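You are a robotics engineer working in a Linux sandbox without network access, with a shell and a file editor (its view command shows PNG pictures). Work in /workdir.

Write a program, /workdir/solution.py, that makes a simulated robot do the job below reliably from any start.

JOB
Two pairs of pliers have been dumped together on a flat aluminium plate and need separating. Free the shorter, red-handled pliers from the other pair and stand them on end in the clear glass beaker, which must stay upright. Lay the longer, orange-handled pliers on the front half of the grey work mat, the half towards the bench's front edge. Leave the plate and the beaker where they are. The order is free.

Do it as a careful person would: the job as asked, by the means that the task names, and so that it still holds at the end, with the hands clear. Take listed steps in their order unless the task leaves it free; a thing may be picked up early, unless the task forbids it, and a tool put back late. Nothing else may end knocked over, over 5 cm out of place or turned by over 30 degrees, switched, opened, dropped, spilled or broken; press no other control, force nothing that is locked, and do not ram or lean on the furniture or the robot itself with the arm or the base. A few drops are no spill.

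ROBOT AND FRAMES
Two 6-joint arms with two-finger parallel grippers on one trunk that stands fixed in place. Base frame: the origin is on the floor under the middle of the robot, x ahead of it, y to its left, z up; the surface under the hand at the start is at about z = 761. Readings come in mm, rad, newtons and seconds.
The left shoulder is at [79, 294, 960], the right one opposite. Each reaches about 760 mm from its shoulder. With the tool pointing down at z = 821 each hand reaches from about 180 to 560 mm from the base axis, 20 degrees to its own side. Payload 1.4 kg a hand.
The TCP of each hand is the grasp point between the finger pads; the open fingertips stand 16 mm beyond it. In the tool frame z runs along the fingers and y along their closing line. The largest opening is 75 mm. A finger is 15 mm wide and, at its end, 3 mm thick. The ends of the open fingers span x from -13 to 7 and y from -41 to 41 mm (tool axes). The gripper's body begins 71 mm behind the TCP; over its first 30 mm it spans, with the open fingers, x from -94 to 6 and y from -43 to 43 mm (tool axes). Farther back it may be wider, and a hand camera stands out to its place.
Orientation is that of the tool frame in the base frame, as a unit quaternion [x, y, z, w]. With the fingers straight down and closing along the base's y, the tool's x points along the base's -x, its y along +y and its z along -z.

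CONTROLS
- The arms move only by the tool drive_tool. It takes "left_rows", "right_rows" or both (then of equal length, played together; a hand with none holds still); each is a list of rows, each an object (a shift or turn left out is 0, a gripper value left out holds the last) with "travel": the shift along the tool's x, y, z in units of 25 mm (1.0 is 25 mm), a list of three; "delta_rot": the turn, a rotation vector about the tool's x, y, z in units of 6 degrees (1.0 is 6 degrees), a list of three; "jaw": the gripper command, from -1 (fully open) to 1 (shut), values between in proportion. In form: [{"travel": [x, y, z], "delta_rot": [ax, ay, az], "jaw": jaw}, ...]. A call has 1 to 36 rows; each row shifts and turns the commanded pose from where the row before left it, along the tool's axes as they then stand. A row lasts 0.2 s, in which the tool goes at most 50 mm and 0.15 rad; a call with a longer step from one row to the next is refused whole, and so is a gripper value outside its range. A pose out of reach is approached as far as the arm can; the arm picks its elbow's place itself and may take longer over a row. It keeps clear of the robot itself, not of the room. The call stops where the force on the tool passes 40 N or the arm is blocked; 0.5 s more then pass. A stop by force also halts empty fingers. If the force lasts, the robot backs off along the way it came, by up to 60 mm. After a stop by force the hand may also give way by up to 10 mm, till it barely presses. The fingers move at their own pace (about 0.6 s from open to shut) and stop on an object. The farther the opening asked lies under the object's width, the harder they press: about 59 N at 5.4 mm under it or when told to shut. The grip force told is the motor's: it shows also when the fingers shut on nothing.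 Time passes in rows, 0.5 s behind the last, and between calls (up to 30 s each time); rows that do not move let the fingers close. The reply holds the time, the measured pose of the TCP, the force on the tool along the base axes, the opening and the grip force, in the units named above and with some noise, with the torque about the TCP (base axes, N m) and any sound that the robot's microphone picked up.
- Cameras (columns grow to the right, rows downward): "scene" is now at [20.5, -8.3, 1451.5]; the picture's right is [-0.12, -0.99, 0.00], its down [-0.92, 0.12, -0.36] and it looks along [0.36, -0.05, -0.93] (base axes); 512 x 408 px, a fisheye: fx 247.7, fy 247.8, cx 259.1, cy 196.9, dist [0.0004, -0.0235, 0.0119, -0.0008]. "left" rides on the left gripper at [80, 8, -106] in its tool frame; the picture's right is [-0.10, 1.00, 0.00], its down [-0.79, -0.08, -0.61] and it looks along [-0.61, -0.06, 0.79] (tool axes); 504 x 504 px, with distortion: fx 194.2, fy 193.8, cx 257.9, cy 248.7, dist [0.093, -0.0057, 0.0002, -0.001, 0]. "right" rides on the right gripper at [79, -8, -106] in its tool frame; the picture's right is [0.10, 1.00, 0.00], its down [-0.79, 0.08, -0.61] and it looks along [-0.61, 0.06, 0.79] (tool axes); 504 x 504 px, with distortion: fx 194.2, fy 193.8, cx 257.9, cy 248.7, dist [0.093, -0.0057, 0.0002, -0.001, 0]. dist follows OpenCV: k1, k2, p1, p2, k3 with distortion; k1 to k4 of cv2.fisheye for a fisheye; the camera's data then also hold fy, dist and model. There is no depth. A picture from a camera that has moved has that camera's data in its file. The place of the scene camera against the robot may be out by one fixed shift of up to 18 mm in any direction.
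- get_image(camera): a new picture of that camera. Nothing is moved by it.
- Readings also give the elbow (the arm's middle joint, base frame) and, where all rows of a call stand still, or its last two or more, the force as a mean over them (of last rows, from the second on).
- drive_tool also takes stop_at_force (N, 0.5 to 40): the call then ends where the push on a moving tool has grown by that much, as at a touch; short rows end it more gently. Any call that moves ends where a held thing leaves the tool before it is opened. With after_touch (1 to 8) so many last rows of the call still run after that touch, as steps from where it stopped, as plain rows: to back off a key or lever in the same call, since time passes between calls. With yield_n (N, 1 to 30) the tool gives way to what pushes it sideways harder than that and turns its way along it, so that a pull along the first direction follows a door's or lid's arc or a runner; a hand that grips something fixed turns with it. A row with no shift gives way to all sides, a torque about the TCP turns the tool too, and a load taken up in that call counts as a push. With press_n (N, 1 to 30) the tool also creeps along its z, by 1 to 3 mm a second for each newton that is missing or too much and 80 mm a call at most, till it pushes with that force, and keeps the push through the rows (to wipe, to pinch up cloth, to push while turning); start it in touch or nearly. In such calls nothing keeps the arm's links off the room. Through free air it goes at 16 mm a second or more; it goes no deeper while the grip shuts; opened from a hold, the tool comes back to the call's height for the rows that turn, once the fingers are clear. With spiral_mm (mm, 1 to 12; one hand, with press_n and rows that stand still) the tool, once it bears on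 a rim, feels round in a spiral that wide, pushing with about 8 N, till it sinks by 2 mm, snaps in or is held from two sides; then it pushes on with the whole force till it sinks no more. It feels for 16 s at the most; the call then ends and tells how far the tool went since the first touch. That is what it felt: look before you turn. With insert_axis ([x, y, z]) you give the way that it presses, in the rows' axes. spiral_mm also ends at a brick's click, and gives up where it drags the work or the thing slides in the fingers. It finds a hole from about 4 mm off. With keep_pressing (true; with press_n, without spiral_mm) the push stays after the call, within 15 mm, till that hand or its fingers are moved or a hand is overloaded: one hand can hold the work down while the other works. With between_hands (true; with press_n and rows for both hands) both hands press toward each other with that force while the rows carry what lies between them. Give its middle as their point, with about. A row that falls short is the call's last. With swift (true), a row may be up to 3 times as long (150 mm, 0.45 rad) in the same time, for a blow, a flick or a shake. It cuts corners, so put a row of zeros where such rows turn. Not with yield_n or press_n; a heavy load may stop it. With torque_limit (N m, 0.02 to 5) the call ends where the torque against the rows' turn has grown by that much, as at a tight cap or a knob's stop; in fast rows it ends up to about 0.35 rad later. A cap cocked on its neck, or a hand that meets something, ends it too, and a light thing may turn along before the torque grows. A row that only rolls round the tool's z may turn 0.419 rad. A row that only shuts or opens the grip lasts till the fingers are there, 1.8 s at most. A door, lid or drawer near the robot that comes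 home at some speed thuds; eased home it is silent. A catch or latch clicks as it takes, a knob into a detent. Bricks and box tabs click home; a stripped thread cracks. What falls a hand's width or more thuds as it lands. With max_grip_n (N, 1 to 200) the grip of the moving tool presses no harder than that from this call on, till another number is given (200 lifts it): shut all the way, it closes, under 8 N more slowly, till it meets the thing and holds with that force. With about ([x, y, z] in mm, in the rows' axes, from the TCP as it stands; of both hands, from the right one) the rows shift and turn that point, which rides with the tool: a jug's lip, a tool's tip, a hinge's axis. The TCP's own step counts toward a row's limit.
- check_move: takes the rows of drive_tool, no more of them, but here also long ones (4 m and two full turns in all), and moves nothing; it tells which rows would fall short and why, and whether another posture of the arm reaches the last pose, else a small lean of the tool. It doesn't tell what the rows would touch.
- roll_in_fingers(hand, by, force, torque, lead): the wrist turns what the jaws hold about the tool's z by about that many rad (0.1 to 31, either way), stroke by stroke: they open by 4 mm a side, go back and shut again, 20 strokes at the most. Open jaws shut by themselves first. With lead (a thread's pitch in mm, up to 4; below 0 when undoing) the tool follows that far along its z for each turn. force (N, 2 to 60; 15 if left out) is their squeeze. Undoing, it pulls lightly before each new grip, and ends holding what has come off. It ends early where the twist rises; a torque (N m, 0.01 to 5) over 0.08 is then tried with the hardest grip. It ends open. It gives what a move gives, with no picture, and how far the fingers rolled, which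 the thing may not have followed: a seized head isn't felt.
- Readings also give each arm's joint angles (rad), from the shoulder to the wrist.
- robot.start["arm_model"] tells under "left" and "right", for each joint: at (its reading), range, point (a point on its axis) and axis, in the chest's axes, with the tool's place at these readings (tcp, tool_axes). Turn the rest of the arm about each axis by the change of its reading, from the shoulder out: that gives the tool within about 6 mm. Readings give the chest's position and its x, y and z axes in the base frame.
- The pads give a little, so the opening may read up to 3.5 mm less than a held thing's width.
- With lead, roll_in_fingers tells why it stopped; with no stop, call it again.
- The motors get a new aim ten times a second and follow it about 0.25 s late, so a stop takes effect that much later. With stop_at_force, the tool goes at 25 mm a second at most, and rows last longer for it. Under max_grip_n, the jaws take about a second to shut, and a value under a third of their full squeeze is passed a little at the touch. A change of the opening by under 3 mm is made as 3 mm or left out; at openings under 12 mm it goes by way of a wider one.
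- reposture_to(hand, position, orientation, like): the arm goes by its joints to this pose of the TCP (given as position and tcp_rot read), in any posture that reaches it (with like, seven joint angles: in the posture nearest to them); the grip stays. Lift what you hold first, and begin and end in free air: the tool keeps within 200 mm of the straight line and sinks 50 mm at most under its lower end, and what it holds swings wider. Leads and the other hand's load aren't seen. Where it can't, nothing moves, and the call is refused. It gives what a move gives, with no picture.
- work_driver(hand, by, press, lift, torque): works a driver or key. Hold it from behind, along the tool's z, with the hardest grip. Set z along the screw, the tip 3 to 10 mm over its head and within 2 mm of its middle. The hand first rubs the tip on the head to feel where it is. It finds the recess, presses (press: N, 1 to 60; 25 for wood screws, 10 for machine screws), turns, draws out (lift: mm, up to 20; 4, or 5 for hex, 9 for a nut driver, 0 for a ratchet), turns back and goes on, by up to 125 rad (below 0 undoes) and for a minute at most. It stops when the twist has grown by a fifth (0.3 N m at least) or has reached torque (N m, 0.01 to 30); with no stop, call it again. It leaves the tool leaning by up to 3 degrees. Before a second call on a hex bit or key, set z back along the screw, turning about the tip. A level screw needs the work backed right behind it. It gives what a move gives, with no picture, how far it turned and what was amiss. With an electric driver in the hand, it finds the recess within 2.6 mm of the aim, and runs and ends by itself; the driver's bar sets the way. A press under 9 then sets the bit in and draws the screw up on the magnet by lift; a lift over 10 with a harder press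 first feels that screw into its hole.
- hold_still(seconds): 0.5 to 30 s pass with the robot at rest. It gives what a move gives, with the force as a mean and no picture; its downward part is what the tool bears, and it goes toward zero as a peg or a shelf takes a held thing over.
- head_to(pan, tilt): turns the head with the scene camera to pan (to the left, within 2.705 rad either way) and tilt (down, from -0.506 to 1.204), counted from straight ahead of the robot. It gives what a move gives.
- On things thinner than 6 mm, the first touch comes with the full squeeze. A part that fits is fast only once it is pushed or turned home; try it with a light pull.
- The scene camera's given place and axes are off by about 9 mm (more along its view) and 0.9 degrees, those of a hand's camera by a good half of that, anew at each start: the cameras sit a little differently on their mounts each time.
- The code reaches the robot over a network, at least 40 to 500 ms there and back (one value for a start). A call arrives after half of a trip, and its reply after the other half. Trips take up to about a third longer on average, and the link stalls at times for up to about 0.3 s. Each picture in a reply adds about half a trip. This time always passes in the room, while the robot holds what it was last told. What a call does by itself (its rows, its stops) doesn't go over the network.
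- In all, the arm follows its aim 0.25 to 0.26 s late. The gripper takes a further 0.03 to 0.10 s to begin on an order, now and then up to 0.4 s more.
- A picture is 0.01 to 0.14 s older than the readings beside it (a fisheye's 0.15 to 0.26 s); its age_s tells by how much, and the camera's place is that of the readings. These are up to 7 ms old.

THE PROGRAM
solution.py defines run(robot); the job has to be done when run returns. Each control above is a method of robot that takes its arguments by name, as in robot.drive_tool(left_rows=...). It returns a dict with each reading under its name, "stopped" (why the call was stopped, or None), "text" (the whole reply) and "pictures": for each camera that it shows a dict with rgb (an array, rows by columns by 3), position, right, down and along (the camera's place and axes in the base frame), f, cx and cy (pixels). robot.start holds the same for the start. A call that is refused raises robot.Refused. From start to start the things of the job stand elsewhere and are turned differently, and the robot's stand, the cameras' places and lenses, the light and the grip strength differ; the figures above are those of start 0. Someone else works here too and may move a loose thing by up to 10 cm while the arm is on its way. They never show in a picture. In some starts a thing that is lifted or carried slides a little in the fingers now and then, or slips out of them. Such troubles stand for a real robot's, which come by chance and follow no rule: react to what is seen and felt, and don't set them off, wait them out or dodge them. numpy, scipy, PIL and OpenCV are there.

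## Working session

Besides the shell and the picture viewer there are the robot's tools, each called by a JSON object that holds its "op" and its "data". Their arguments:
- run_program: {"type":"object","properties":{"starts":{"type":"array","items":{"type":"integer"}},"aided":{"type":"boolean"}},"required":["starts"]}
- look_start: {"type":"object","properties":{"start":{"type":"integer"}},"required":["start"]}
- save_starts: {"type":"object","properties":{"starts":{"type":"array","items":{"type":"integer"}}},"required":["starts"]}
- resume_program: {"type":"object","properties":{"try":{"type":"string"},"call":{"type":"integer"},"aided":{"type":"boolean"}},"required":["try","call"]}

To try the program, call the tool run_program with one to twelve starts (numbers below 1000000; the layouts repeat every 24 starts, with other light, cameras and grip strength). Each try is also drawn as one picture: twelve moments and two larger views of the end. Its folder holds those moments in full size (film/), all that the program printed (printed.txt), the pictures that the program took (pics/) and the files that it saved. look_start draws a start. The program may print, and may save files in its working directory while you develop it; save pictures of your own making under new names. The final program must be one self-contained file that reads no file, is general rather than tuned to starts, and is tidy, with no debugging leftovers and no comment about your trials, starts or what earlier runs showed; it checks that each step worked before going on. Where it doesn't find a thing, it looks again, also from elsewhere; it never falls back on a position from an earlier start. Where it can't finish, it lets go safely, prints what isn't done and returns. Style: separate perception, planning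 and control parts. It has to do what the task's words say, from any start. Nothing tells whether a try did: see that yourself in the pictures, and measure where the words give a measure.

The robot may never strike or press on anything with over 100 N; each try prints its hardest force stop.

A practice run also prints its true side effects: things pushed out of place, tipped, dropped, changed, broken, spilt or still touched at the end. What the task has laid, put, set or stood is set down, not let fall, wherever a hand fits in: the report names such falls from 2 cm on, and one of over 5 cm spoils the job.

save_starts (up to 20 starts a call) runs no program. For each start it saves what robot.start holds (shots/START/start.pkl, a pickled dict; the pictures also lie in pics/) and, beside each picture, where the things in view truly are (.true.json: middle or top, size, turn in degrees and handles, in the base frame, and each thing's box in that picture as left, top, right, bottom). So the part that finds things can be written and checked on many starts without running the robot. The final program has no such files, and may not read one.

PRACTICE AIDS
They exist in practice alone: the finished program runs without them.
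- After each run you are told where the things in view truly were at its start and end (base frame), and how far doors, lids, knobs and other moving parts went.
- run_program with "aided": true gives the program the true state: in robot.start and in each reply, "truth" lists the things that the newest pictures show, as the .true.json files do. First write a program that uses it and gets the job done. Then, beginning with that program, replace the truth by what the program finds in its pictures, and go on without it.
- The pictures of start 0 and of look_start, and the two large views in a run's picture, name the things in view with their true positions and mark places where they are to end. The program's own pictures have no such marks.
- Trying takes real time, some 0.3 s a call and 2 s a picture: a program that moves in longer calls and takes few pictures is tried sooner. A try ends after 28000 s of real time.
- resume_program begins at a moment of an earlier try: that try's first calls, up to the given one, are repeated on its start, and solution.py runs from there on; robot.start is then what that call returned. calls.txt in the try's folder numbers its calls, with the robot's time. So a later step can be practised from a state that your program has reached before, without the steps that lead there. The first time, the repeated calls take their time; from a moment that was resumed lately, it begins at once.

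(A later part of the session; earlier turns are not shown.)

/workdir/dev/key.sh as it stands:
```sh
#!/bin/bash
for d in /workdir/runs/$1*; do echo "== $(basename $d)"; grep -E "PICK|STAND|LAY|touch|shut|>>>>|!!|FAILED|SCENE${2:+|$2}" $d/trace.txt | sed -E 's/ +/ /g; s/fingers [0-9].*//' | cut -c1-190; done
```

```bash
cd /workdir && for s in 146 155 156 160 161 165 132 136; do echo "== $s"; grep -E "PICK red.*\(|squeeze|  shut|held|>>>>|STAND|LAY|sweep" runs/077_start$s/trace.txt | sed -E 's/ +/ /g; s/fingers [0-9].*//' | awk '/PICK red/{p=$0;next} /  *shut/{if(p)print p;p=""} {print}' | cut -c1-150 | awk '/STAND/{s=1} /PICK red|shut|squeeze|held|>>>>|STAND/{print}' | head -14; done
```

```text
== 146
 16.7 PICK red ['handles', 'finish'] ('1.02', 'left', 12, 1, 25, -4.0, 75)
 33.3 shut 54.3 
 34.8 squeeze 54.5 
 39.1 #8 held 58/64 change [0.1 0.5 0.2] [ 3.7 0.2 -0.2] grip at [ 6.9 -1. 11.4] splay 0.3
 39.1 STAND 1.03 -30 dip 25
 49.4 squeeze 54.7 
 50.8 #9 held 54/64 change [-0. -0.1 0.1] [0.4 0.2 0.1] grip at [ 6.9 -0.9 11.3] splay 0.3
 54.5 #10 held 59/65 change [ 0. -0.2 0.1] [0.2 0.3 0.1] grip at [ 6.8 -0.7 11.2] splay 0.3
 61.0 #11 held 61/65 change [-0. -0. -0.] [-0.1 0.1 -0. ] grip at [ 6.8 -0.7 11.2] splay 0.2
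 64.5 #12 held 60/65 change [-0.1 0. 0. ] [ 0. 0.1 -0.2] grip at [ 6.9 -0.8 11.2] splay 0.3
 76.0 #13 held 56/66 change [ 0.3 0. -0.2] [-0.3 -0.8 -0.2] grip at [ 6.7 -0.8 11.3] splay 0.2
108.3 >>>> Setback: the orange pliers are not where they were.
150.8 shut 52.2 
152.3 squeeze 52.2 
== 155
 15.9 PICK red ['handles', 'finish'] ('0.81', 'left', 12, 1, 25, -5.5, 75)
 31.1 shut 54.4 
 32.3 squeeze 54.5 
 36.1 #8 held 58/63 change [0.2 0.4 0.1] [ 4.2 0. -0.2] grip at [ 6. -0.8 9.6] splay 0.2
 36.1 STAND 1.04 -82 dip 25
 47.1 squeeze 54.4 
 48.3 #9 held 58/64 change [-0. -0.3 0.1] [0.4 0.6 0.1] grip at [ 5.9 -0.5 9.5] splay 0.2
 51.3 #10 held 55/65 change [ 0.3 -0.6 -0.1] [-2.8 -0.1 -0. ] grip at [5.6 0.3 9.6] splay 0.1
 56.2 #11 held 57/65 change [ 0.2 0. -0. ] [-0.1 0.1 -0.1] grip at [5.4 0.3 9.7] splay 0.1
 57.7 #12 held 58/65 change [ 0.1 0. -0. ] [ 0.1 0.1 -0.1] grip at [5.2 0.3 9.7] splay 0.1
 65.3 #13 held 51/65 change [0.3 0. 0. ] [ 0.3 -0.2 0. ] grip at [4.9 0.2 9.7] splay 0.1
 92.0 >>>> Setback: the orange pliers are not where they were.
132.3 shut 49.3 
175.0 shut 52.4 
== 156
 16.9 PICK red ['handles', 'finish'] ('1.02', 'left', 12, 1, 25, -4.5, 75)
 32.2 shut 54.0 
 33.5 squeeze 54.2 
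 37.7 #8 held 60/66 change [4.9 0.7 2.3] [ 2.9 2.9 -6.2] grip at [ 2.6 -1.9 8.8] splay 0.1
 37.7 STAND 1.07 -90 dip 28
 50.0 squeeze 53.2 
 51.3 #9 held 56/66 change [-0.1 -0.2 -0.2] [-1.7 0.2 -0.6] grip at [ 2.8 -1.7 8.9] splay -0.1
 54.6 #10 held 56/66 change [ 0. -0.2 -0. ] [ 0.5 0.1 -0.3] grip at [ 2.7 -1.6 9. ] splay -0.2
 58.5 #11 held 53/66 change [0. 0. 0.] [-0.2 -0. -0.2] grip at [ 2.6 -1.6 8.9] splay -0.2
 64.2 #12 held 59/66 change [ 0.1 -0.1 -0.2] [ 0.1 -0.3 -0.4] grip at [ 2.6 -1.6 9. ] splay -0.2
 66.2 #13 held 58/66 change [-0.1 0.1 -0. ] [-0.2 0. -0.4] grip at [ 2.7 -1.8 9.1] splay -0.0
 76.8 #14 held 57/66 change [ 0.2 -0.1 -0.1] [ 0.7 -0.4 -0.2] grip at [ 2.6 -1.8 9.2] splay 0.0
124.5 shut 52.5 
125.8 squeeze 52.5 
== 160
 34.7 >>>> Setback: the fingers do not get round the red pliers.
 79.7 >>>> Setback: the fingers do not get round the red pliers.
123.2 >>>> Setback: the fingers do not get round the red pliers.
165.3 >>>> Setback: the fingers do not get round the red pliers.
187.2 PICK red ['handles', 'finish'] ('0.24', 'left', -6, 1, 20, 0.0, 59)
204.0 shut 54.2 
205.3 squeeze 54.2 
209.2 #28 held 68/72 change [ 0.6 -0. -0.3] [-1.1 -0.5 -0.1] grip at [-9.8 -0.2 13.1] splay 0.0
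209.2 STAND 1.02 -82 dip 19
219.7 squeeze 54.6 
220.7 #29 held 70/71 change [-0.1 -0.3 -0. ] [0.3 0.6 0.1] grip at [-9.8 0.2 13. ] splay -0.0
224.2 #30 held 67/71 change [ 0. -0. -0.] [-0. 0.3 0. ] grip at [-9.9 0.2 13. ] splay 0.0
229.5 #31 held 67/71 change [ 0. -0. 0.] [-0.1 0.4 -0. ] grip at [-10. 0.2 12.9] splay -0.0
232.1 #32 held 69/71 change [ 0.1 0. -0.1] [0. 0.1 0.1] grip at [-10.2 0.2 12.9] splay -0.0
== 161
 17.7 PICK red ['handles', 'finish'] ('0.89', 'left', 12, 1, 20, -5.7, 75)
 32.6 shut 53.7 
 34.1 squeeze 53.7 
 38.5 #8 held 52/65 change [0.3 0.6 0. ] [ 2.8 -0.1 -0.2] grip at [ 8.2 -1.1 11.8] splay 0.1
 38.5 STAND 1.02 -90 dip 20
 45.2 !! drive_tool stopped in row 22 (left hand): the held thing left the tool; the commanded pose is now the measured one | ['heard: thud']
 45.2 >>>> Setback: the left arm was stopped: stopped in row 22 (left hand): the held thing left the tool; the commanded pose is now the measured one.
 46.7 >>>> Setback: the red pliers have slipped out of the fingers.
 96.0 >>>> Setback: the fingers do not get round the red pliers.
123.2 PICK red ['handles', 'put_aside'] ('0.10', 'left', 12, 1, -22, 0.0, 74)
147.9 shut 53.1 
149.4 squeeze 53.4 
153.8 #19 held 59/70 change [ 0.3 0.2 -0.1] [ 5.4 0.5 -0.3] grip at [16.3 -1.8 13.6] splay 0.5
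159.0 #20 held 66/69 change [0.1 0.3 0. ] [0.1 0.8 0.3] grip at [16.1 -2.1 13.8] splay 0.6
== 165
 16.3 PICK red ['handles', 'finish'] ('0.79', 'left', 12, 1, 25, -6.0, 75)
 30.2 shut 52.8 
 31.3 squeeze 53.1 
 35.0 #8 held 60/64 change [ 0.1 -0.1 0.1] [ 1.4 0.2 -0.1] grip at [ 6.9 -0.1 12.1] splay 0.3
 35.0 STAND 1.03 -82 dip 26
 45.8 squeeze 53.1 
 47.0 #9 held 59/64 change [-0.1 -0.1 0.1] [ 0.2 0.4 -0. ] grip at [ 6.9 -0. 12. ] splay 0.4
 49.5 #10 held 58/64 change [-0. -0.1 0.1] [-0. 0.4 0. ] grip at [ 6.8 0.1 11.9] splay 0.3
 55.6 #11 held 57/64 change [-0. -0. 0.1] [-0.1 0.3 0.1] grip at [ 6.8 0.2 11.8] splay 0.3
 57.6 #12 held 56/64 change [-0. -0. 0.1] [-0. 0.2 0.1] grip at [ 6.7 0.2 11.7] splay 0.3
 67.9 #13 held 53/64 change [ 0.1 -0. -0. ] [ 0.2 -0.3 -0.1] grip at [ 6.7 0.2 11.7] splay 0.3
 97.3 >>>> Setback: the orange pliers are not where they were.
138.4 shut 49.3 
181.8 shut 53.1 
== 132
 17.7 PICK red ['handles', 'finish'] ('0.83', 'left', 12, 1, 25, -5.5, 75)
 35.1 shut 53.4 
 36.5 squeeze 53.4 
 40.8 #8 held 59/65 change [-0.1 -0.1 0.1] [ 1.5 0.4 -0.2] grip at [ 7. 0. 11.8] splay 0.2
 40.8 STAND 1.03 -98 dip 26
 53.6 squeeze 53.0 
 56.2 #9 held 60/65 change [ 1.3 0. -1.9] [-1.4 3.5 -6.5] grip at [ 4.9 -1.4 13.9] splay 0.1
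 59.5 #10 held 57/65 change [ 0.2 -0. -0. ] [-0. -0.2 -0.3] grip at [ 4.8 -1.5 13.9] splay 0.1
 64.4 #11 held 58/65 change [ 0. -0.1 -0. ] [ 0.1 -0.2 -0.1] grip at [ 4.8 -1.4 13.9] splay 0.1
 67.5 #12 held 59/65 change [ 0.1 -0. -0.1] [ 0.1 -0.1 -0.1] grip at [ 4.7 -1.5 14. ] splay 0.1
 80.0 #13 held 53/65 change [ 0.2 0.1 -0. ] [ 0.2 -0.4 -0.3] grip at [ 4.6 -1.6 14. ] splay 0.1
129.1 shut 52.4 
130.6 squeeze 52.4 
134.9 #19 held 49/59 change [-0.3 -0.3 0.1] [ 0.1 -0. -0. ] grip at [50.6 0.1 11. ] splay 0.1
== 136
 17.8 PICK red ['handles', 'finish'] ('0.94', 'left', 12, 1, 25, -5.5, 75)
 32.0 shut 53.4 
 33.4 squeeze 53.6 
 37.7 #8 held 62/64 change [-0.5 0.3 0.1] [ 1.5 0.6 -0.2] grip at [ 7.3 -0.6 13.3] splay 0.1
 37.7 STAND 1.02 -82 dip 26
 49.7 squeeze 53.9 
 51.2 #9 held 60/64 change [-0.5 -0.3 -0. ] [0.5 0.5 0.1] grip at [ 7.7 -0.3 13.4] splay 0.0
 54.5 #10 held 56/66 change [ 0. -0.1 -0.3] [-1.1 -0.1 -0.1] grip at [ 7.7 -0. 13.7] splay -0.1
 62.4 #11 held 60/66 change [ 0.1 0. -0.2] [-0.2 0. 0. ] grip at [ 7.6 -0.1 13.8] splay -0.0
 64.5 #12 held 58/66 change [ 0.1 0. -0.2] [ 0. 0. -0.] grip at [ 7.6 -0.1 14. ] splay -0.0
 75.5 #13 held 50/66 change [ 0.2 -0. -0.1] [ 0.2 -0.2 -0.1] grip at [ 7.4 -0.1 14.1] splay 0.0
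141.8 shut 57.1 
143.2 squeeze 57.1 
147.4 #20 held 64/75 change [-0.2 0.1 -0.1] [-0.5 -0.3 -0.1] grip at [ 7.3 -0. 12.3] splay 0.1
```

```bash
cd /workdir && cat src/p1c_hand.py && grep -n "def find_fingers" -B2 -A25 src/*.py | head -5; cat dev/mont.py
```

```text
# -- The hands' pictures ------------------------------------------------------

def find_fingers(view, tool, opening):
    """Where the hand's camera sees its own fingers; `tool` is where they should be."""
    guess = Placed(Outline.fingertips(opening), tool)
    starts = [tool @ frame((0.8 * up, side, 0.6 * up)) for up in (-10, 0, 10) for side in (-5, 0, 5)]
    stray = leeway(8, 8, 0.01, 0.01)
    match = best_of([fit(view, guess, stray, (6, 4, 2, 2), start) for start in starts])
    return match if match.sound(0, 34) else None


def hide_gripper(view, tool, opening):
    finger = np.array([(7, 0, 16), (-8, 0, 16), (7, 3, 16), (7, 0, -58), (2, 27, -58),
                       (-94, 0, -65), (-94, 20, -65)]) + (0, opening / 2, 0)
    body = [(x, y, z) for x in (6, -94) for y in (-55, 55) for z in (-66, -100)]
    for part in (finger, finger * (1, -1, 1), body):
        view.hide(carry(tool, part), 3)


def hide_pliers(view, pair):
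    for part in pair.shape.parts:
        view.hide(pair.points(part), 2)


def find_held(view, tool, load):
    """Where a pair sits in the fingers: as before, unless it has clearly slid or sagged.

    A load is a pair of pliers whose pose is given in the tool's axes.
    """
    before = fit(view, load.at(tool @ load.pose),
                 np.array([0.5, 2, 0.5, DEG, DEG, 5 * DEG, 0.3 * DEG]), (5, 3, 2, 2))
    stray = np.array([15, 2, 4, 4 * DEG, 15 * DEG, 6 * DEG, 0.3 * DEG])
    matches = []
    for sag in np.array([0, -12, 12, -25, 25]) * DEG:
        guess = load.at(tool @ frame(turn=(0, sag, 0)) @ load.pose)
        matches.append(locate(view, guess, (40, 4), [0], stray, (8, 5, 3, 2, 2), tries=1))
        if matches[-1].sound(0.8, 25):
            break
    slid = best_of(matches)
    share, hits = before.hits / max(before.visible, 1), before.hits + 0.15 * before.visible
    if slid.sound(max(0.5, share), max(22, hits)):
        return slid
    return before if before.sound(0.5, 22) else None


def shows_behind(view, tool, load):
    """Whether a second pair, mostly hidden by the first, also sits in the fingers."""
    match = locate(view, load.at(tool @ load.pose), 8, (-4, 0, 4), leeway(4, 2, 3, 3), (6, 4, 2, 2))
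    return match.sound(0.62, 10)


def find_near(view, pair, reach, tilt):
    """A lying pair, up to `reach` and about `tilt` degrees from where it is expected."""
    stray = leeway(8, 1.5 + tilt / 2, tilt, 5, 1.5)
    stray[4] = min(tilt, 4) * DEG  # a pair rolls far more readily than it pitches
    match = best_of([locate(view, pair.at(pair.pose @ frame(turn=(roll * DEG, 0, 0))), reach,
                            range(-12, 13, 4), stray, (8, 5, 3, 2, 2))
                     for roll in ((0, -14, 14) if tilt > 5 else (0,))])
    return match if match.sound(0.65, 30) else None


def find_propped(view, pair, reach, flat):
    """A pair with one end up on some thing, if that fits clearly better than the flat match."""
    matches = []
    for end, pitch in itertools.product((pair.shape.end, pair.shape.tip), (7, 14, 21)):
        lean = frame((end, 0, 0), (0, np.sign(end) * pitch * DEG, 0)) @ frame((-end, 0, 0))
        matches.append(locate(view, pair.at(pair.pose @ lean), reach, range(-12, 13, 4),
                              leeway(8, 3, 4, 5, 1.5), (8, 5, 3, 2, 2)))
    match = best_of(matches)
    return match if match.sound(0.8, flat.hits + 0.1 * flat.visible if flat else 30) else None


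def find_plate(view, plate, wide):
    """Where the plate appears to be; without `wide` only edges close to the expected ones count."""
    reach, turns = (50, range(-8, 9, 4)) if wide else (0, [0])
    match = locate(view, Placed(PLATE, plate), reach, turns, leeway(20, 15, 4, 4), (14, 8, 4, 2, 2))
    return match if match.sound(0.7, 40) else None


def find_ground(view, scene, spot, wide):
    """The same for a spot on the bench, judged by the edges of mat and plate."""
    parts = [(shape, inverse(spot) @ pose) for shape, pose in ((MAT, scene.mat), (PLATE, scene.plate))
             if pose is not None]
    guess = Placed(Outline.joined(parts), spot)
    match = best_of([fit(view, guess, leeway(6, 6, 3, 3), (first, 10, 5, 3, 2))
                     for first in ((10, 18, 28) if wide else (10,))])
    return match if match.sound(0.5, 22) else None


def find_rim(view, rim, reach):
    """The beaker's rim, up to `reach` from where it is expected, sideways or in height.

    The darkest ring counts, since the beaker's wall and its shadow also show as faint lines.
    """
    def darkness(ring):
        return view.sample(view.line * view.open, view.project(ring.points(RIM.points))).sum()

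    guess, stray, matches = Placed(RIM, rim), leeway(reach / 2, reach / 3, 2.5, 0.01), []
    for rise in np.linspace(-reach, reach, 1 + 2 * int(reach / 9)) * 0.8:
        start = search(view, guess.at(shifted(rim, rise * UP)), reach, [0], 1.5)[0]
        matches.append(fit(view, guess, stray, (7, 4, 3, 2, 2), start.pose))
    match = max(matches, key=darkness)
    return match if match.sound(0.65, 25) or match.sound(0.85, 18) else None


src/p1c_hand.py-1-# -- The hands' pictures ------------------------------------------------------
src/p1c_hand.py-2-
src/p1c_hand.py:3:def find_fingers(view, tool, opening):
src/p1c_hand.py-4-    """Where the hand's camera sees its own fingers; `tool` is where they should be."""
src/p1c_hand.py-5-    guess = Placed(Outline.fingertips(opening), tool)
import sys
from PIL import Image, ImageDraw
cols,size=int(sys.argv[1]),int(sys.argv[2]); box=eval(sys.argv[3]); fs=sys.argv[4:]
h=int(size*(box[3]-box[1])/(box[2]-box[0]))
M=Image.new('RGB',(cols*size,h*((len(fs)+cols-1)//cols)))
for i,f in enumerate(fs):
    im=Image.open(f).convert('RGB').crop(box).resize((size,h),Image.LANCZOS)
    ImageDraw.Draw(im).text((4,4),f.split('/')[-1],fill='yellow'); M.paste(im,(i%cols*size,i//cols*h))
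M.save('/workdir/dev/a.png')
```

```bash
cd /workdir && cat src/p1a_perception.py
```

```text
# ============================================================================
# Perception
# ============================================================================

class View:
    """A picture with its camera's model and the colour cues drawn from it."""

    # The bench's log(red / green) and log(green / blue): as cameras show it, and as the cues expect it.
    USUAL_WOOD = (0.10, 0.25)
    WOOD = (0.165, 0.44)

    def __init__(self, picture):
        self.rgb = np.asarray(picture["rgb"])
        axes = np.column_stack([picture["right"], picture["down"], picture["along"]])
        self.pose = frame(picture["position"], Rotation.from_matrix(axes).as_matrix())
        self.focal = np.array([picture["f"], picture.get("fy", picture["f"])])
        self.middle = np.array([picture["cx"], picture["cy"]])
        self.dist = np.zeros(5)
        given = picture.get("dist", ())
        self.dist[:len(given)] = given
        self.fisheye = picture.get("model") == "fisheye"
        self.open = np.ones(self.rgb.shape[:2], np.float32)

    @property
    def eye(self):
        return self.pose[:3, 3]

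    def project(self, points):
        """Pixels of world points; what the lens cannot see lands outside the picture."""
        x, y, z = np.moveaxis((points - self.eye) @ self.pose[:3, :3], -1, 0)
        k = self.dist
        radius = np.hypot(x, y) + 1e-9
        if self.fisheye:
            angle = np.minimum(np.arctan2(radius, z), 1.5)
            s = angle ** 2
            gain = angle * (1 + s * (k[0] + s * (k[1] + s * (k[2] + s * k[3])))) / radius
            u, v = x * gain, y * gain
        else:
            depth = np.maximum(z, radius / 2.2)
            a, b = x / depth, y / depth
            s = a * a + b * b
            gain = 1 + s * (k[0] + s * (k[1] + s * k[4]))
            u = a * gain + 2 * k[2] * a * b + k[3] * (s + 2 * a * a)
            v = b * gain + k[2] * (s + 2 * b * b) + 2 * k[3] * a * b
        return np.stack([u, v], -1) * self.focal + self.middle

    def silhouette(self, points, margin):
        """The pixels covered by the hull of these world points."""
        mask = np.zeros(self.open.shape, np.uint8)
        hull = cv2.convexHull(np.round(self.project(points)).astype(np.int32))
        cv2.fillConvexPoly(mask, hull, 1)
        cv2.polylines(mask, [hull], True, 1, 2 * margin + 1)
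        return mask > 0

    def hide(self, points, margin):
        self.open[self.silhouette(points, margin)] = 0

    @staticmethod
    def sample(image, pixels):
        return ndimage.map_coordinates(image, [pixels[..., 1], pixels[..., 0]], order=1)

    @cached_property
    def _logs(self):
        return np.log(cv2.GaussianBlur(self.rgb.astype(np.float32), (0, 0), 0.6) + 8)

    @cached_property
    def chroma(self):
        """Log colour ratios, freed of the camera's cast by way of the wooden bench."""
        a = self._logs[..., 0] - self._logs[..., 1]
        b = self._logs[..., 1] - self._logs[..., 2]
        wood = (b > 0.14) & (b < 0.5) & (a > -0.1) & (a < 0.25) & (b - a > 0.04)
        wood &= self.light > np.log(90)
        seen = (np.median(a[wood]), np.median(b[wood])) if wood.sum() > 2000 else self.USUAL_WOOD
        return a - seen[0] + self.WOOD[0], b - seen[1] + self.WOOD[1]

    @cached_property
    def light(self):
        return self._logs.mean(-1)

    # Each cue is near 1 on its thing and near 0 or below elsewhere.

    @cached_property
    def red(self):
        a, b = self.chroma
        return (a - b - 0.05) / 0.7

    @cached_property
    def orange(self):
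        a, b = self.chroma
        return (np.minimum(a, b + 0.1) - 0.2) / 0.35

    @cached_property
    def grey(self):
        a, b = self.chroma
        return np.minimum((0.5 - b - 0.5 * a) / 0.4, 1.3) - 2 * np.maximum(a - 0.35, 0)

    @cached_property
    def dark(self):
        return 1 - np.exp(self.light) / 130

    @cached_property
    def line(self):
        """Thin lines that are darker than what lies on both sides of them."""
        size = 5 if self.fisheye else 9
        kernel = cv2.getStructuringElement(cv2.MORPH_ELLIPSE, (size, size))
        depth = cv2.morphologyEx(self.light, cv2.MORPH_BLACKHAT, kernel)
        return np.tanh(depth / (0.15 if self.fisheye else 0.4))

    def edges(self, shape, pixels, across, radius):
        """How far along `across` the shape's edge lies from each pixel, and if there is one."""
        steps = np.arange(-radius - 2, radius + 2.01, 0.25)
        probes = pixels[:, None] + steps[:, None] * across[:, None]
        profile = self.sample(getattr(self, shape.cue), probes)
        if shape.cue == "line":
            strength = ndimage.gaussian_filter1d(profile, 4, axis=1)
        else:
            strength = -12 * ndimage.gaussian_filter1d(profile, 3, axis=1, order=1)
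            strength *= np.roll(profile, 8, axis=1) > shape.inside
        blocked = ndimage.minimum_filter1d(self.sample(self.open, probes), 13, axis=1) < 0.99
        strength[blocked] = 0
        favour = (np.abs(steps) <= radius) * (1 - 0.4 * (steps / radius) ** 2)
        best = np.clip((np.minimum(strength, 2) * favour).argmax(1), 1, len(steps) - 2)
        before, peak, after = (strength[np.arange(len(best)), best + i] for i in (-1, 0, 1))
        fine = (after - before) / np.maximum(4 * peak - 2 * before - 2 * after, 1e-6)
        return steps[best] + 0.25 * np.clip(fine, -1, 1), peak > 0.2, ~blocked[:, len(steps) // 2]


class Outline:
    """A rigid shape, given by points on its edge, their outward normals and their tangents."""

    bleed = 0.01

    def __init__(self, cue, points, normals, tangents=None, inside=0.34):
        self.cue, self.inside = cue, inside
        self.points, self.normals = np.asarray(points, float), np.asarray(normals, float)
        self.tangents = np.cross(self.normals, UP) if tangents is None else unit(tangents)

    def outline(self, eye):
        return self.points, self.normals, self.tangents

    def splayed(self, points, splay):
        return points

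    @classmethod
    def joined(cls, parts):
        """One shape from several, each given with its pose."""
        points = np.vstack([carry(pose, part.points) for part, pose in parts])
        normals = np.vstack([part.normals @ pose[:3, :3].T for part, pose in parts])
        return cls(parts[0][0].cue, points, normals)

    @classmethod
    def rectangle(cls, size, spacing):
        corners = np.array([[-1, -1, 0], [1, -1, 0], [1, 1, 0], [-1, 1, 0]]) * [*size, 0] / 2
        points, normals = [], []
        for start, end in zip(corners, np.roll(corners, -1, axis=0)):
            for share in np.linspace(0.04, 0.96, int(np.linalg.norm(end - start) / spacing)):
                points.append(start + share * (end - start))
                normals.append(np.cross(unit(end - start), UP))
        return cls("grey", points, normals)

    @classmethod
    def ring(cls, radius):
        angles = np.linspace(0, 2 * np.pi, 72, endpoint=False)
        normals = np.column_stack([np.cos(angles), np.sin(angles), 0 * angles])
        return cls("line", radius * normals, normals)

    @classmethod
    def fingertips(cls, opening):
        """The fingers' ends as the hand's camera sees them, in the tool's axes."""
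        strokes = [((4, 0, 16), (-6, 0, 16), (0, -1, 0), 4),
                   ((-11, 0, 13), (-27, 0, -2), (0, -1, 0), 6),
                   ((7, 3.6, 12), (6, 7.5, -12), (0, 1, 0), 10),
                   ((7, 1.3, 16), (7, 1.9, 16), (1, 0, 1), 3)]
        points, normals, tangents = [], [], []
        for side in (np.array([1, 1, 1]), np.array([1, -1, 1])):
            for start, end, normal, count in strokes:
                points += list((np.linspace(start, end, count) + (0, opening / 2, 0)) * side)
                normals += [unit(normal) * side] * count
                tangents += [np.subtract(end, start) * side] * count
        return cls("dark", points, normals, tangents, inside=-0.3)


class Pliers:
    """A kind of pliers, known by its two coloured handles.

    Its x runs toward the head, its z stands square on its flat side, and its origin
    lies midway between the handles. Each handle may be splayed outward about the pivot.
    """

    inside = 0.25
    bleed = 0.5  # about how many pixels the handles' colour may spread into a dark surround
    HALF_THICKNESS = 7.0

    def __init__(self, cue, end, collar, pivot, spread, radius, head):
        self.cue, self.end, self.collar, self.pivot, self.head = cue, end, collar, pivot, head
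        self.tip = head[-1][0]
        stations = np.linspace(end, collar, len(spread))
        self.spread = CubicSpline(stations, spread)
        self.radius = CubicSpline(stations, radius)

    def width(self, x, splay=0.0):
        """Across both handles or, well beyond them, across the head."""
        if x > self.collar + 15:
            half = np.interp(x, *np.transpose(self.head))
        else:
            x = np.clip(x, self.end, self.collar)
            half = self.spread(x) + self.radius(x)
        return 2 * float(half + abs(self.pivot - x) * np.tan(splay))

    def splayed(self, points, splay):
        x, y, z = (points - (self.pivot, 0, 0)).T
        angle = -splay * np.sign(y) * (x < 0)
        cos, sin = np.cos(angle), np.sin(angle)
        return np.column_stack([self.pivot + x * cos - y * sin, x * sin + y * cos, z])

    def outline(self, eye):
        x = np.linspace(self.end + 7, self.collar - 4, 20)
        points, normals = [], []
        for side in (1, -1):
            middles = np.column_stack([x, side * self.spread(x), 0 * x])
            along = np.column_stack([1 + 0 * x, side * self.spread(x, 1), 0 * x])
            across = unit(np.cross(along, middles - eye))
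            axes = np.column_stack([self.radius(x), self.radius(x), self.HALF_THICKNESS + 0 * x])
            bulge = axes * unit(axes * across)
            points += [middles + bulge, middles - bulge]
            normals += [across, -across]

            cap = np.array([self.end + 5, side * self.spread(self.end), 0])
            sideways = unit(np.cross(cap - eye, (1, 0, 0)))
            back = unit(np.cross(cap - eye, sideways))
            fan = unit([back + k * sideways for k in (-0.6, -0.2, 0.2, 0.6)])
            axes = np.array([5, self.radius(self.end), self.HALF_THICKNESS])
            points.append(cap + axes * unit(axes * fan))
            normals.append(fan)

            points.append([(self.collar, side * self.spread(self.collar) + y, 5) for y in (-2, 0, 2)])
            normals.append([(1, 0, 0)] * 3)
        points, normals = np.vstack(points), np.vstack(normals)
        return points, normals, unit(np.cross(normals, points - eye))

    @cached_property
    def parts(self):
        """The head and the two handles, each by points on its hull."""
        handle = np.array([(x, self.spread(x) + side * self.radius(x), 0)
                           for x in np.linspace(self.end, self.collar, 6) for side in (-1, 1)])
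        head = self.footprint[self.footprint[:, 0] >= self.collar]
        return [np.vstack([part + self.HALF_THICKNESS * UP, part - self.HALF_THICKNESS * UP])
                for part in (head, handle, handle * (1, -1, 1))]

    @cached_property
    def rods(self):
        """Points along the middle of the shut pair's handles and jaws."""
        x = np.arange(self.end + 5, self.tip, 4.0)
        y = np.where(x < self.collar, self.spread(x),
                     np.interp(x, *np.transpose(self.head)) - self.HALF_THICKNESS)
        return np.vstack([np.column_stack([x, side * y, 0 * x]) for side in (1, -1)])

    @cached_property
    def footprint(self):
        """Points along the shut pair's outer edges and middle."""
        handles = [(x, self.width(x) / 2) for x in np.linspace(self.end, self.collar, 8)]
        return np.array([(x, side * half, 0) for x, half in handles + self.head for side in (-1, 0, 1)])


RED = Pliers("red", end=-50.6, collar=51.2, pivot=81.5, spread=(20.3, 20.8, 20.3, 17.7, 13.2),
             radius=(6.1, 6.4, 6.4, 6.8, 8.5), head=[(75, 14), (100, 12), (122, 7)])
ORANGE = Pliers("orange", end=-80.3, collar=87.6, pivot=117.0, spread=(21.7, 22.5, 22.1, 19.0, 13.7),
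                radius=(6.2, 6.4, 6.2, 7.0, 9.0), head=[(112, 20), (137, 25), (162, 24)])
PLATE = Outline.rectangle(PLATE_SIZE, 6)
MAT = Outline.rectangle(MAT_SIZE, 10)
RIM = Outline.ring(RIM_RADIUS)


@dataclass
class Placed:
    """A shape at a pose, and how well a picture bears that out."""

    shape: object
    pose: np.ndarray
    splay: float = 0.0
    hits: int = 0       # outline points that lie on an edge
    visible: int = 0    # outline points that the picture could show

    def sound(self, share, hits):
        return self.hits >= max(hits, share * self.visible)

    def at(self, pose):
        return replace(self, pose=pose)

    def points(self, own_points):
        return carry(self.pose, self.shape.splayed(own_points, self.splay))

    @property
    def footprint(self):
        return self.points(self.shape.footprint)


def best_of(matches):
    return max(matches, key=lambda match: match.hits)


def leeway(xy, z, tilt, yaw, splay=0.01):
    """How far a fit may stray: mm in and out of the shape's plane, then degrees."""
    return np.array([xy, xy, z, tilt * DEG, tilt * DEG, yaw * DEG, splay * DEG])


def search(view, guess, reach, turns, cell=2.0):
    """Slide and turn a shape in its own plane; the best place for each turn, best first."""
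    shape = guess.shape
    points, normals, _ = shape.outline(1e4 * UP)
    points = shape.splayed(points, guess.splay)
    if shape.cue == "line":
        taps, weights = [points, points - 7 * normals, points + 7 * normals], [1, -0.5, -0.5]
    else:
        taps, weights = [points - 4 * normals, points + 4 * normals], [1, -1]
    weights = np.repeat(weights, len(points)).astype(np.float32)
    taps = np.vstack(taps)

    border = int(np.linalg.norm(taps[:, :2], axis=1).max() / cell) + 2
    half = (np.broadcast_to(reach, 2) / cell).astype(int)
    x, y = np.meshgrid(*(np.arange(-h - border, h + border + 1) * cell for h in half), indexing="ij")
    pixels = view.project(carry(guess.pose, np.stack([x, y, 0 * x], -1)))
    neutral = 0.0 if shape.cue == "line" else 0.5
    plane = view.sample((np.clip(getattr(view, shape.cue), 0, 1) - neutral) * view.open, pixels)

    found = []
    for turn in turns:
        score = np.zeros(2 * half + 1, np.float32)
        cells = np.round(carry(level_frame(0, 0, 0, turn), taps)[:, :2] / cell).astype(int) + border
        for (i, j), weight in zip(cells, weights):
            score += weight * plane[i:i + score.shape[0], j:j + score.shape[1]]
        best = (np.unravel_index(score.argmax(), score.shape) - half) * cell
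        found.append((score.max(), guess.at(guess.pose @ level_frame(*best, 0, turn))))
    return [place for _, place in sorted(found, key=lambda entry: -entry[0])]


def fit(view, guess, stray, radii, start=None):
    """Adjust a shape's pose and splay till its outline lies on the picture's edges.

    `stray` is a leeway round the guess; each radius (pixels) is one round of looking for edges.
    """
    shape = guess.shape
    state = np.zeros(8)  # shift, turn, splay and bleed
    if start is not None:
        state[:6] = np.r_[carry(inverse(guess.pose), start[:3, 3]), turn_between(guess.pose, start)]
    stiffness = np.diag(1 / np.r_[stray, shape.bleed] ** 2)
    nudges = np.diag([0.05] * 3 + [0.0005] * 5)

    def pose_at(values):
        return guess.pose @ frame(values[:3], values[3:6])

    def pixels_of(points, values):
        return view.project(carry(pose_at(values), shape.splayed(points, guess.splay + values[6])))

    for radius in radii:
        points, normals, tangents = shape.outline(carry(inverse(pose_at(state)), view.eye))
        pixels = pixels_of(points, state)
        across = unit(pixels_of(points + tangents, state) - pixels)[:, ::-1] * (1, -1)
        across *= np.sign((across * (pixels_of(points + normals, state) - pixels)).sum(1))[:, None]
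        shift, found, visible = view.edges(shape, pixels, across, radius)
        goals, across, points = (pixels + shift[:, None] * across)[found], across[found], points[found]

        def misses(values):
            return ((pixels_of(points, values) - goals) * across).sum(1) + values[7]

        for _ in range(4):
            miss = misses(state)
            slope = np.column_stack([(misses(state + n) - miss) / n.sum() for n in nudges])
            weighted = slope.T / (1 + (miss / max(0.5, radius / 4)) ** 2)
            state = state - np.linalg.solve(weighted @ slope + stiffness,
                                            weighted @ miss + stiffness @ state)
    hits = int((np.abs(misses(state)) < 1.2).sum())
    return Placed(shape, pose_at(state), guess.splay + state[6], hits, int(visible.sum()))


def locate(view, guess, reach, turns, stray, radii, cell=2.0, tries=3):
    """Search for a shape round a guess, and refine the best places found."""
    places = search(view, guess, reach, np.asarray(turns) * DEG, cell)
    return best_of([fit(view, place, stray, radii) for place in places[:tries]])
```

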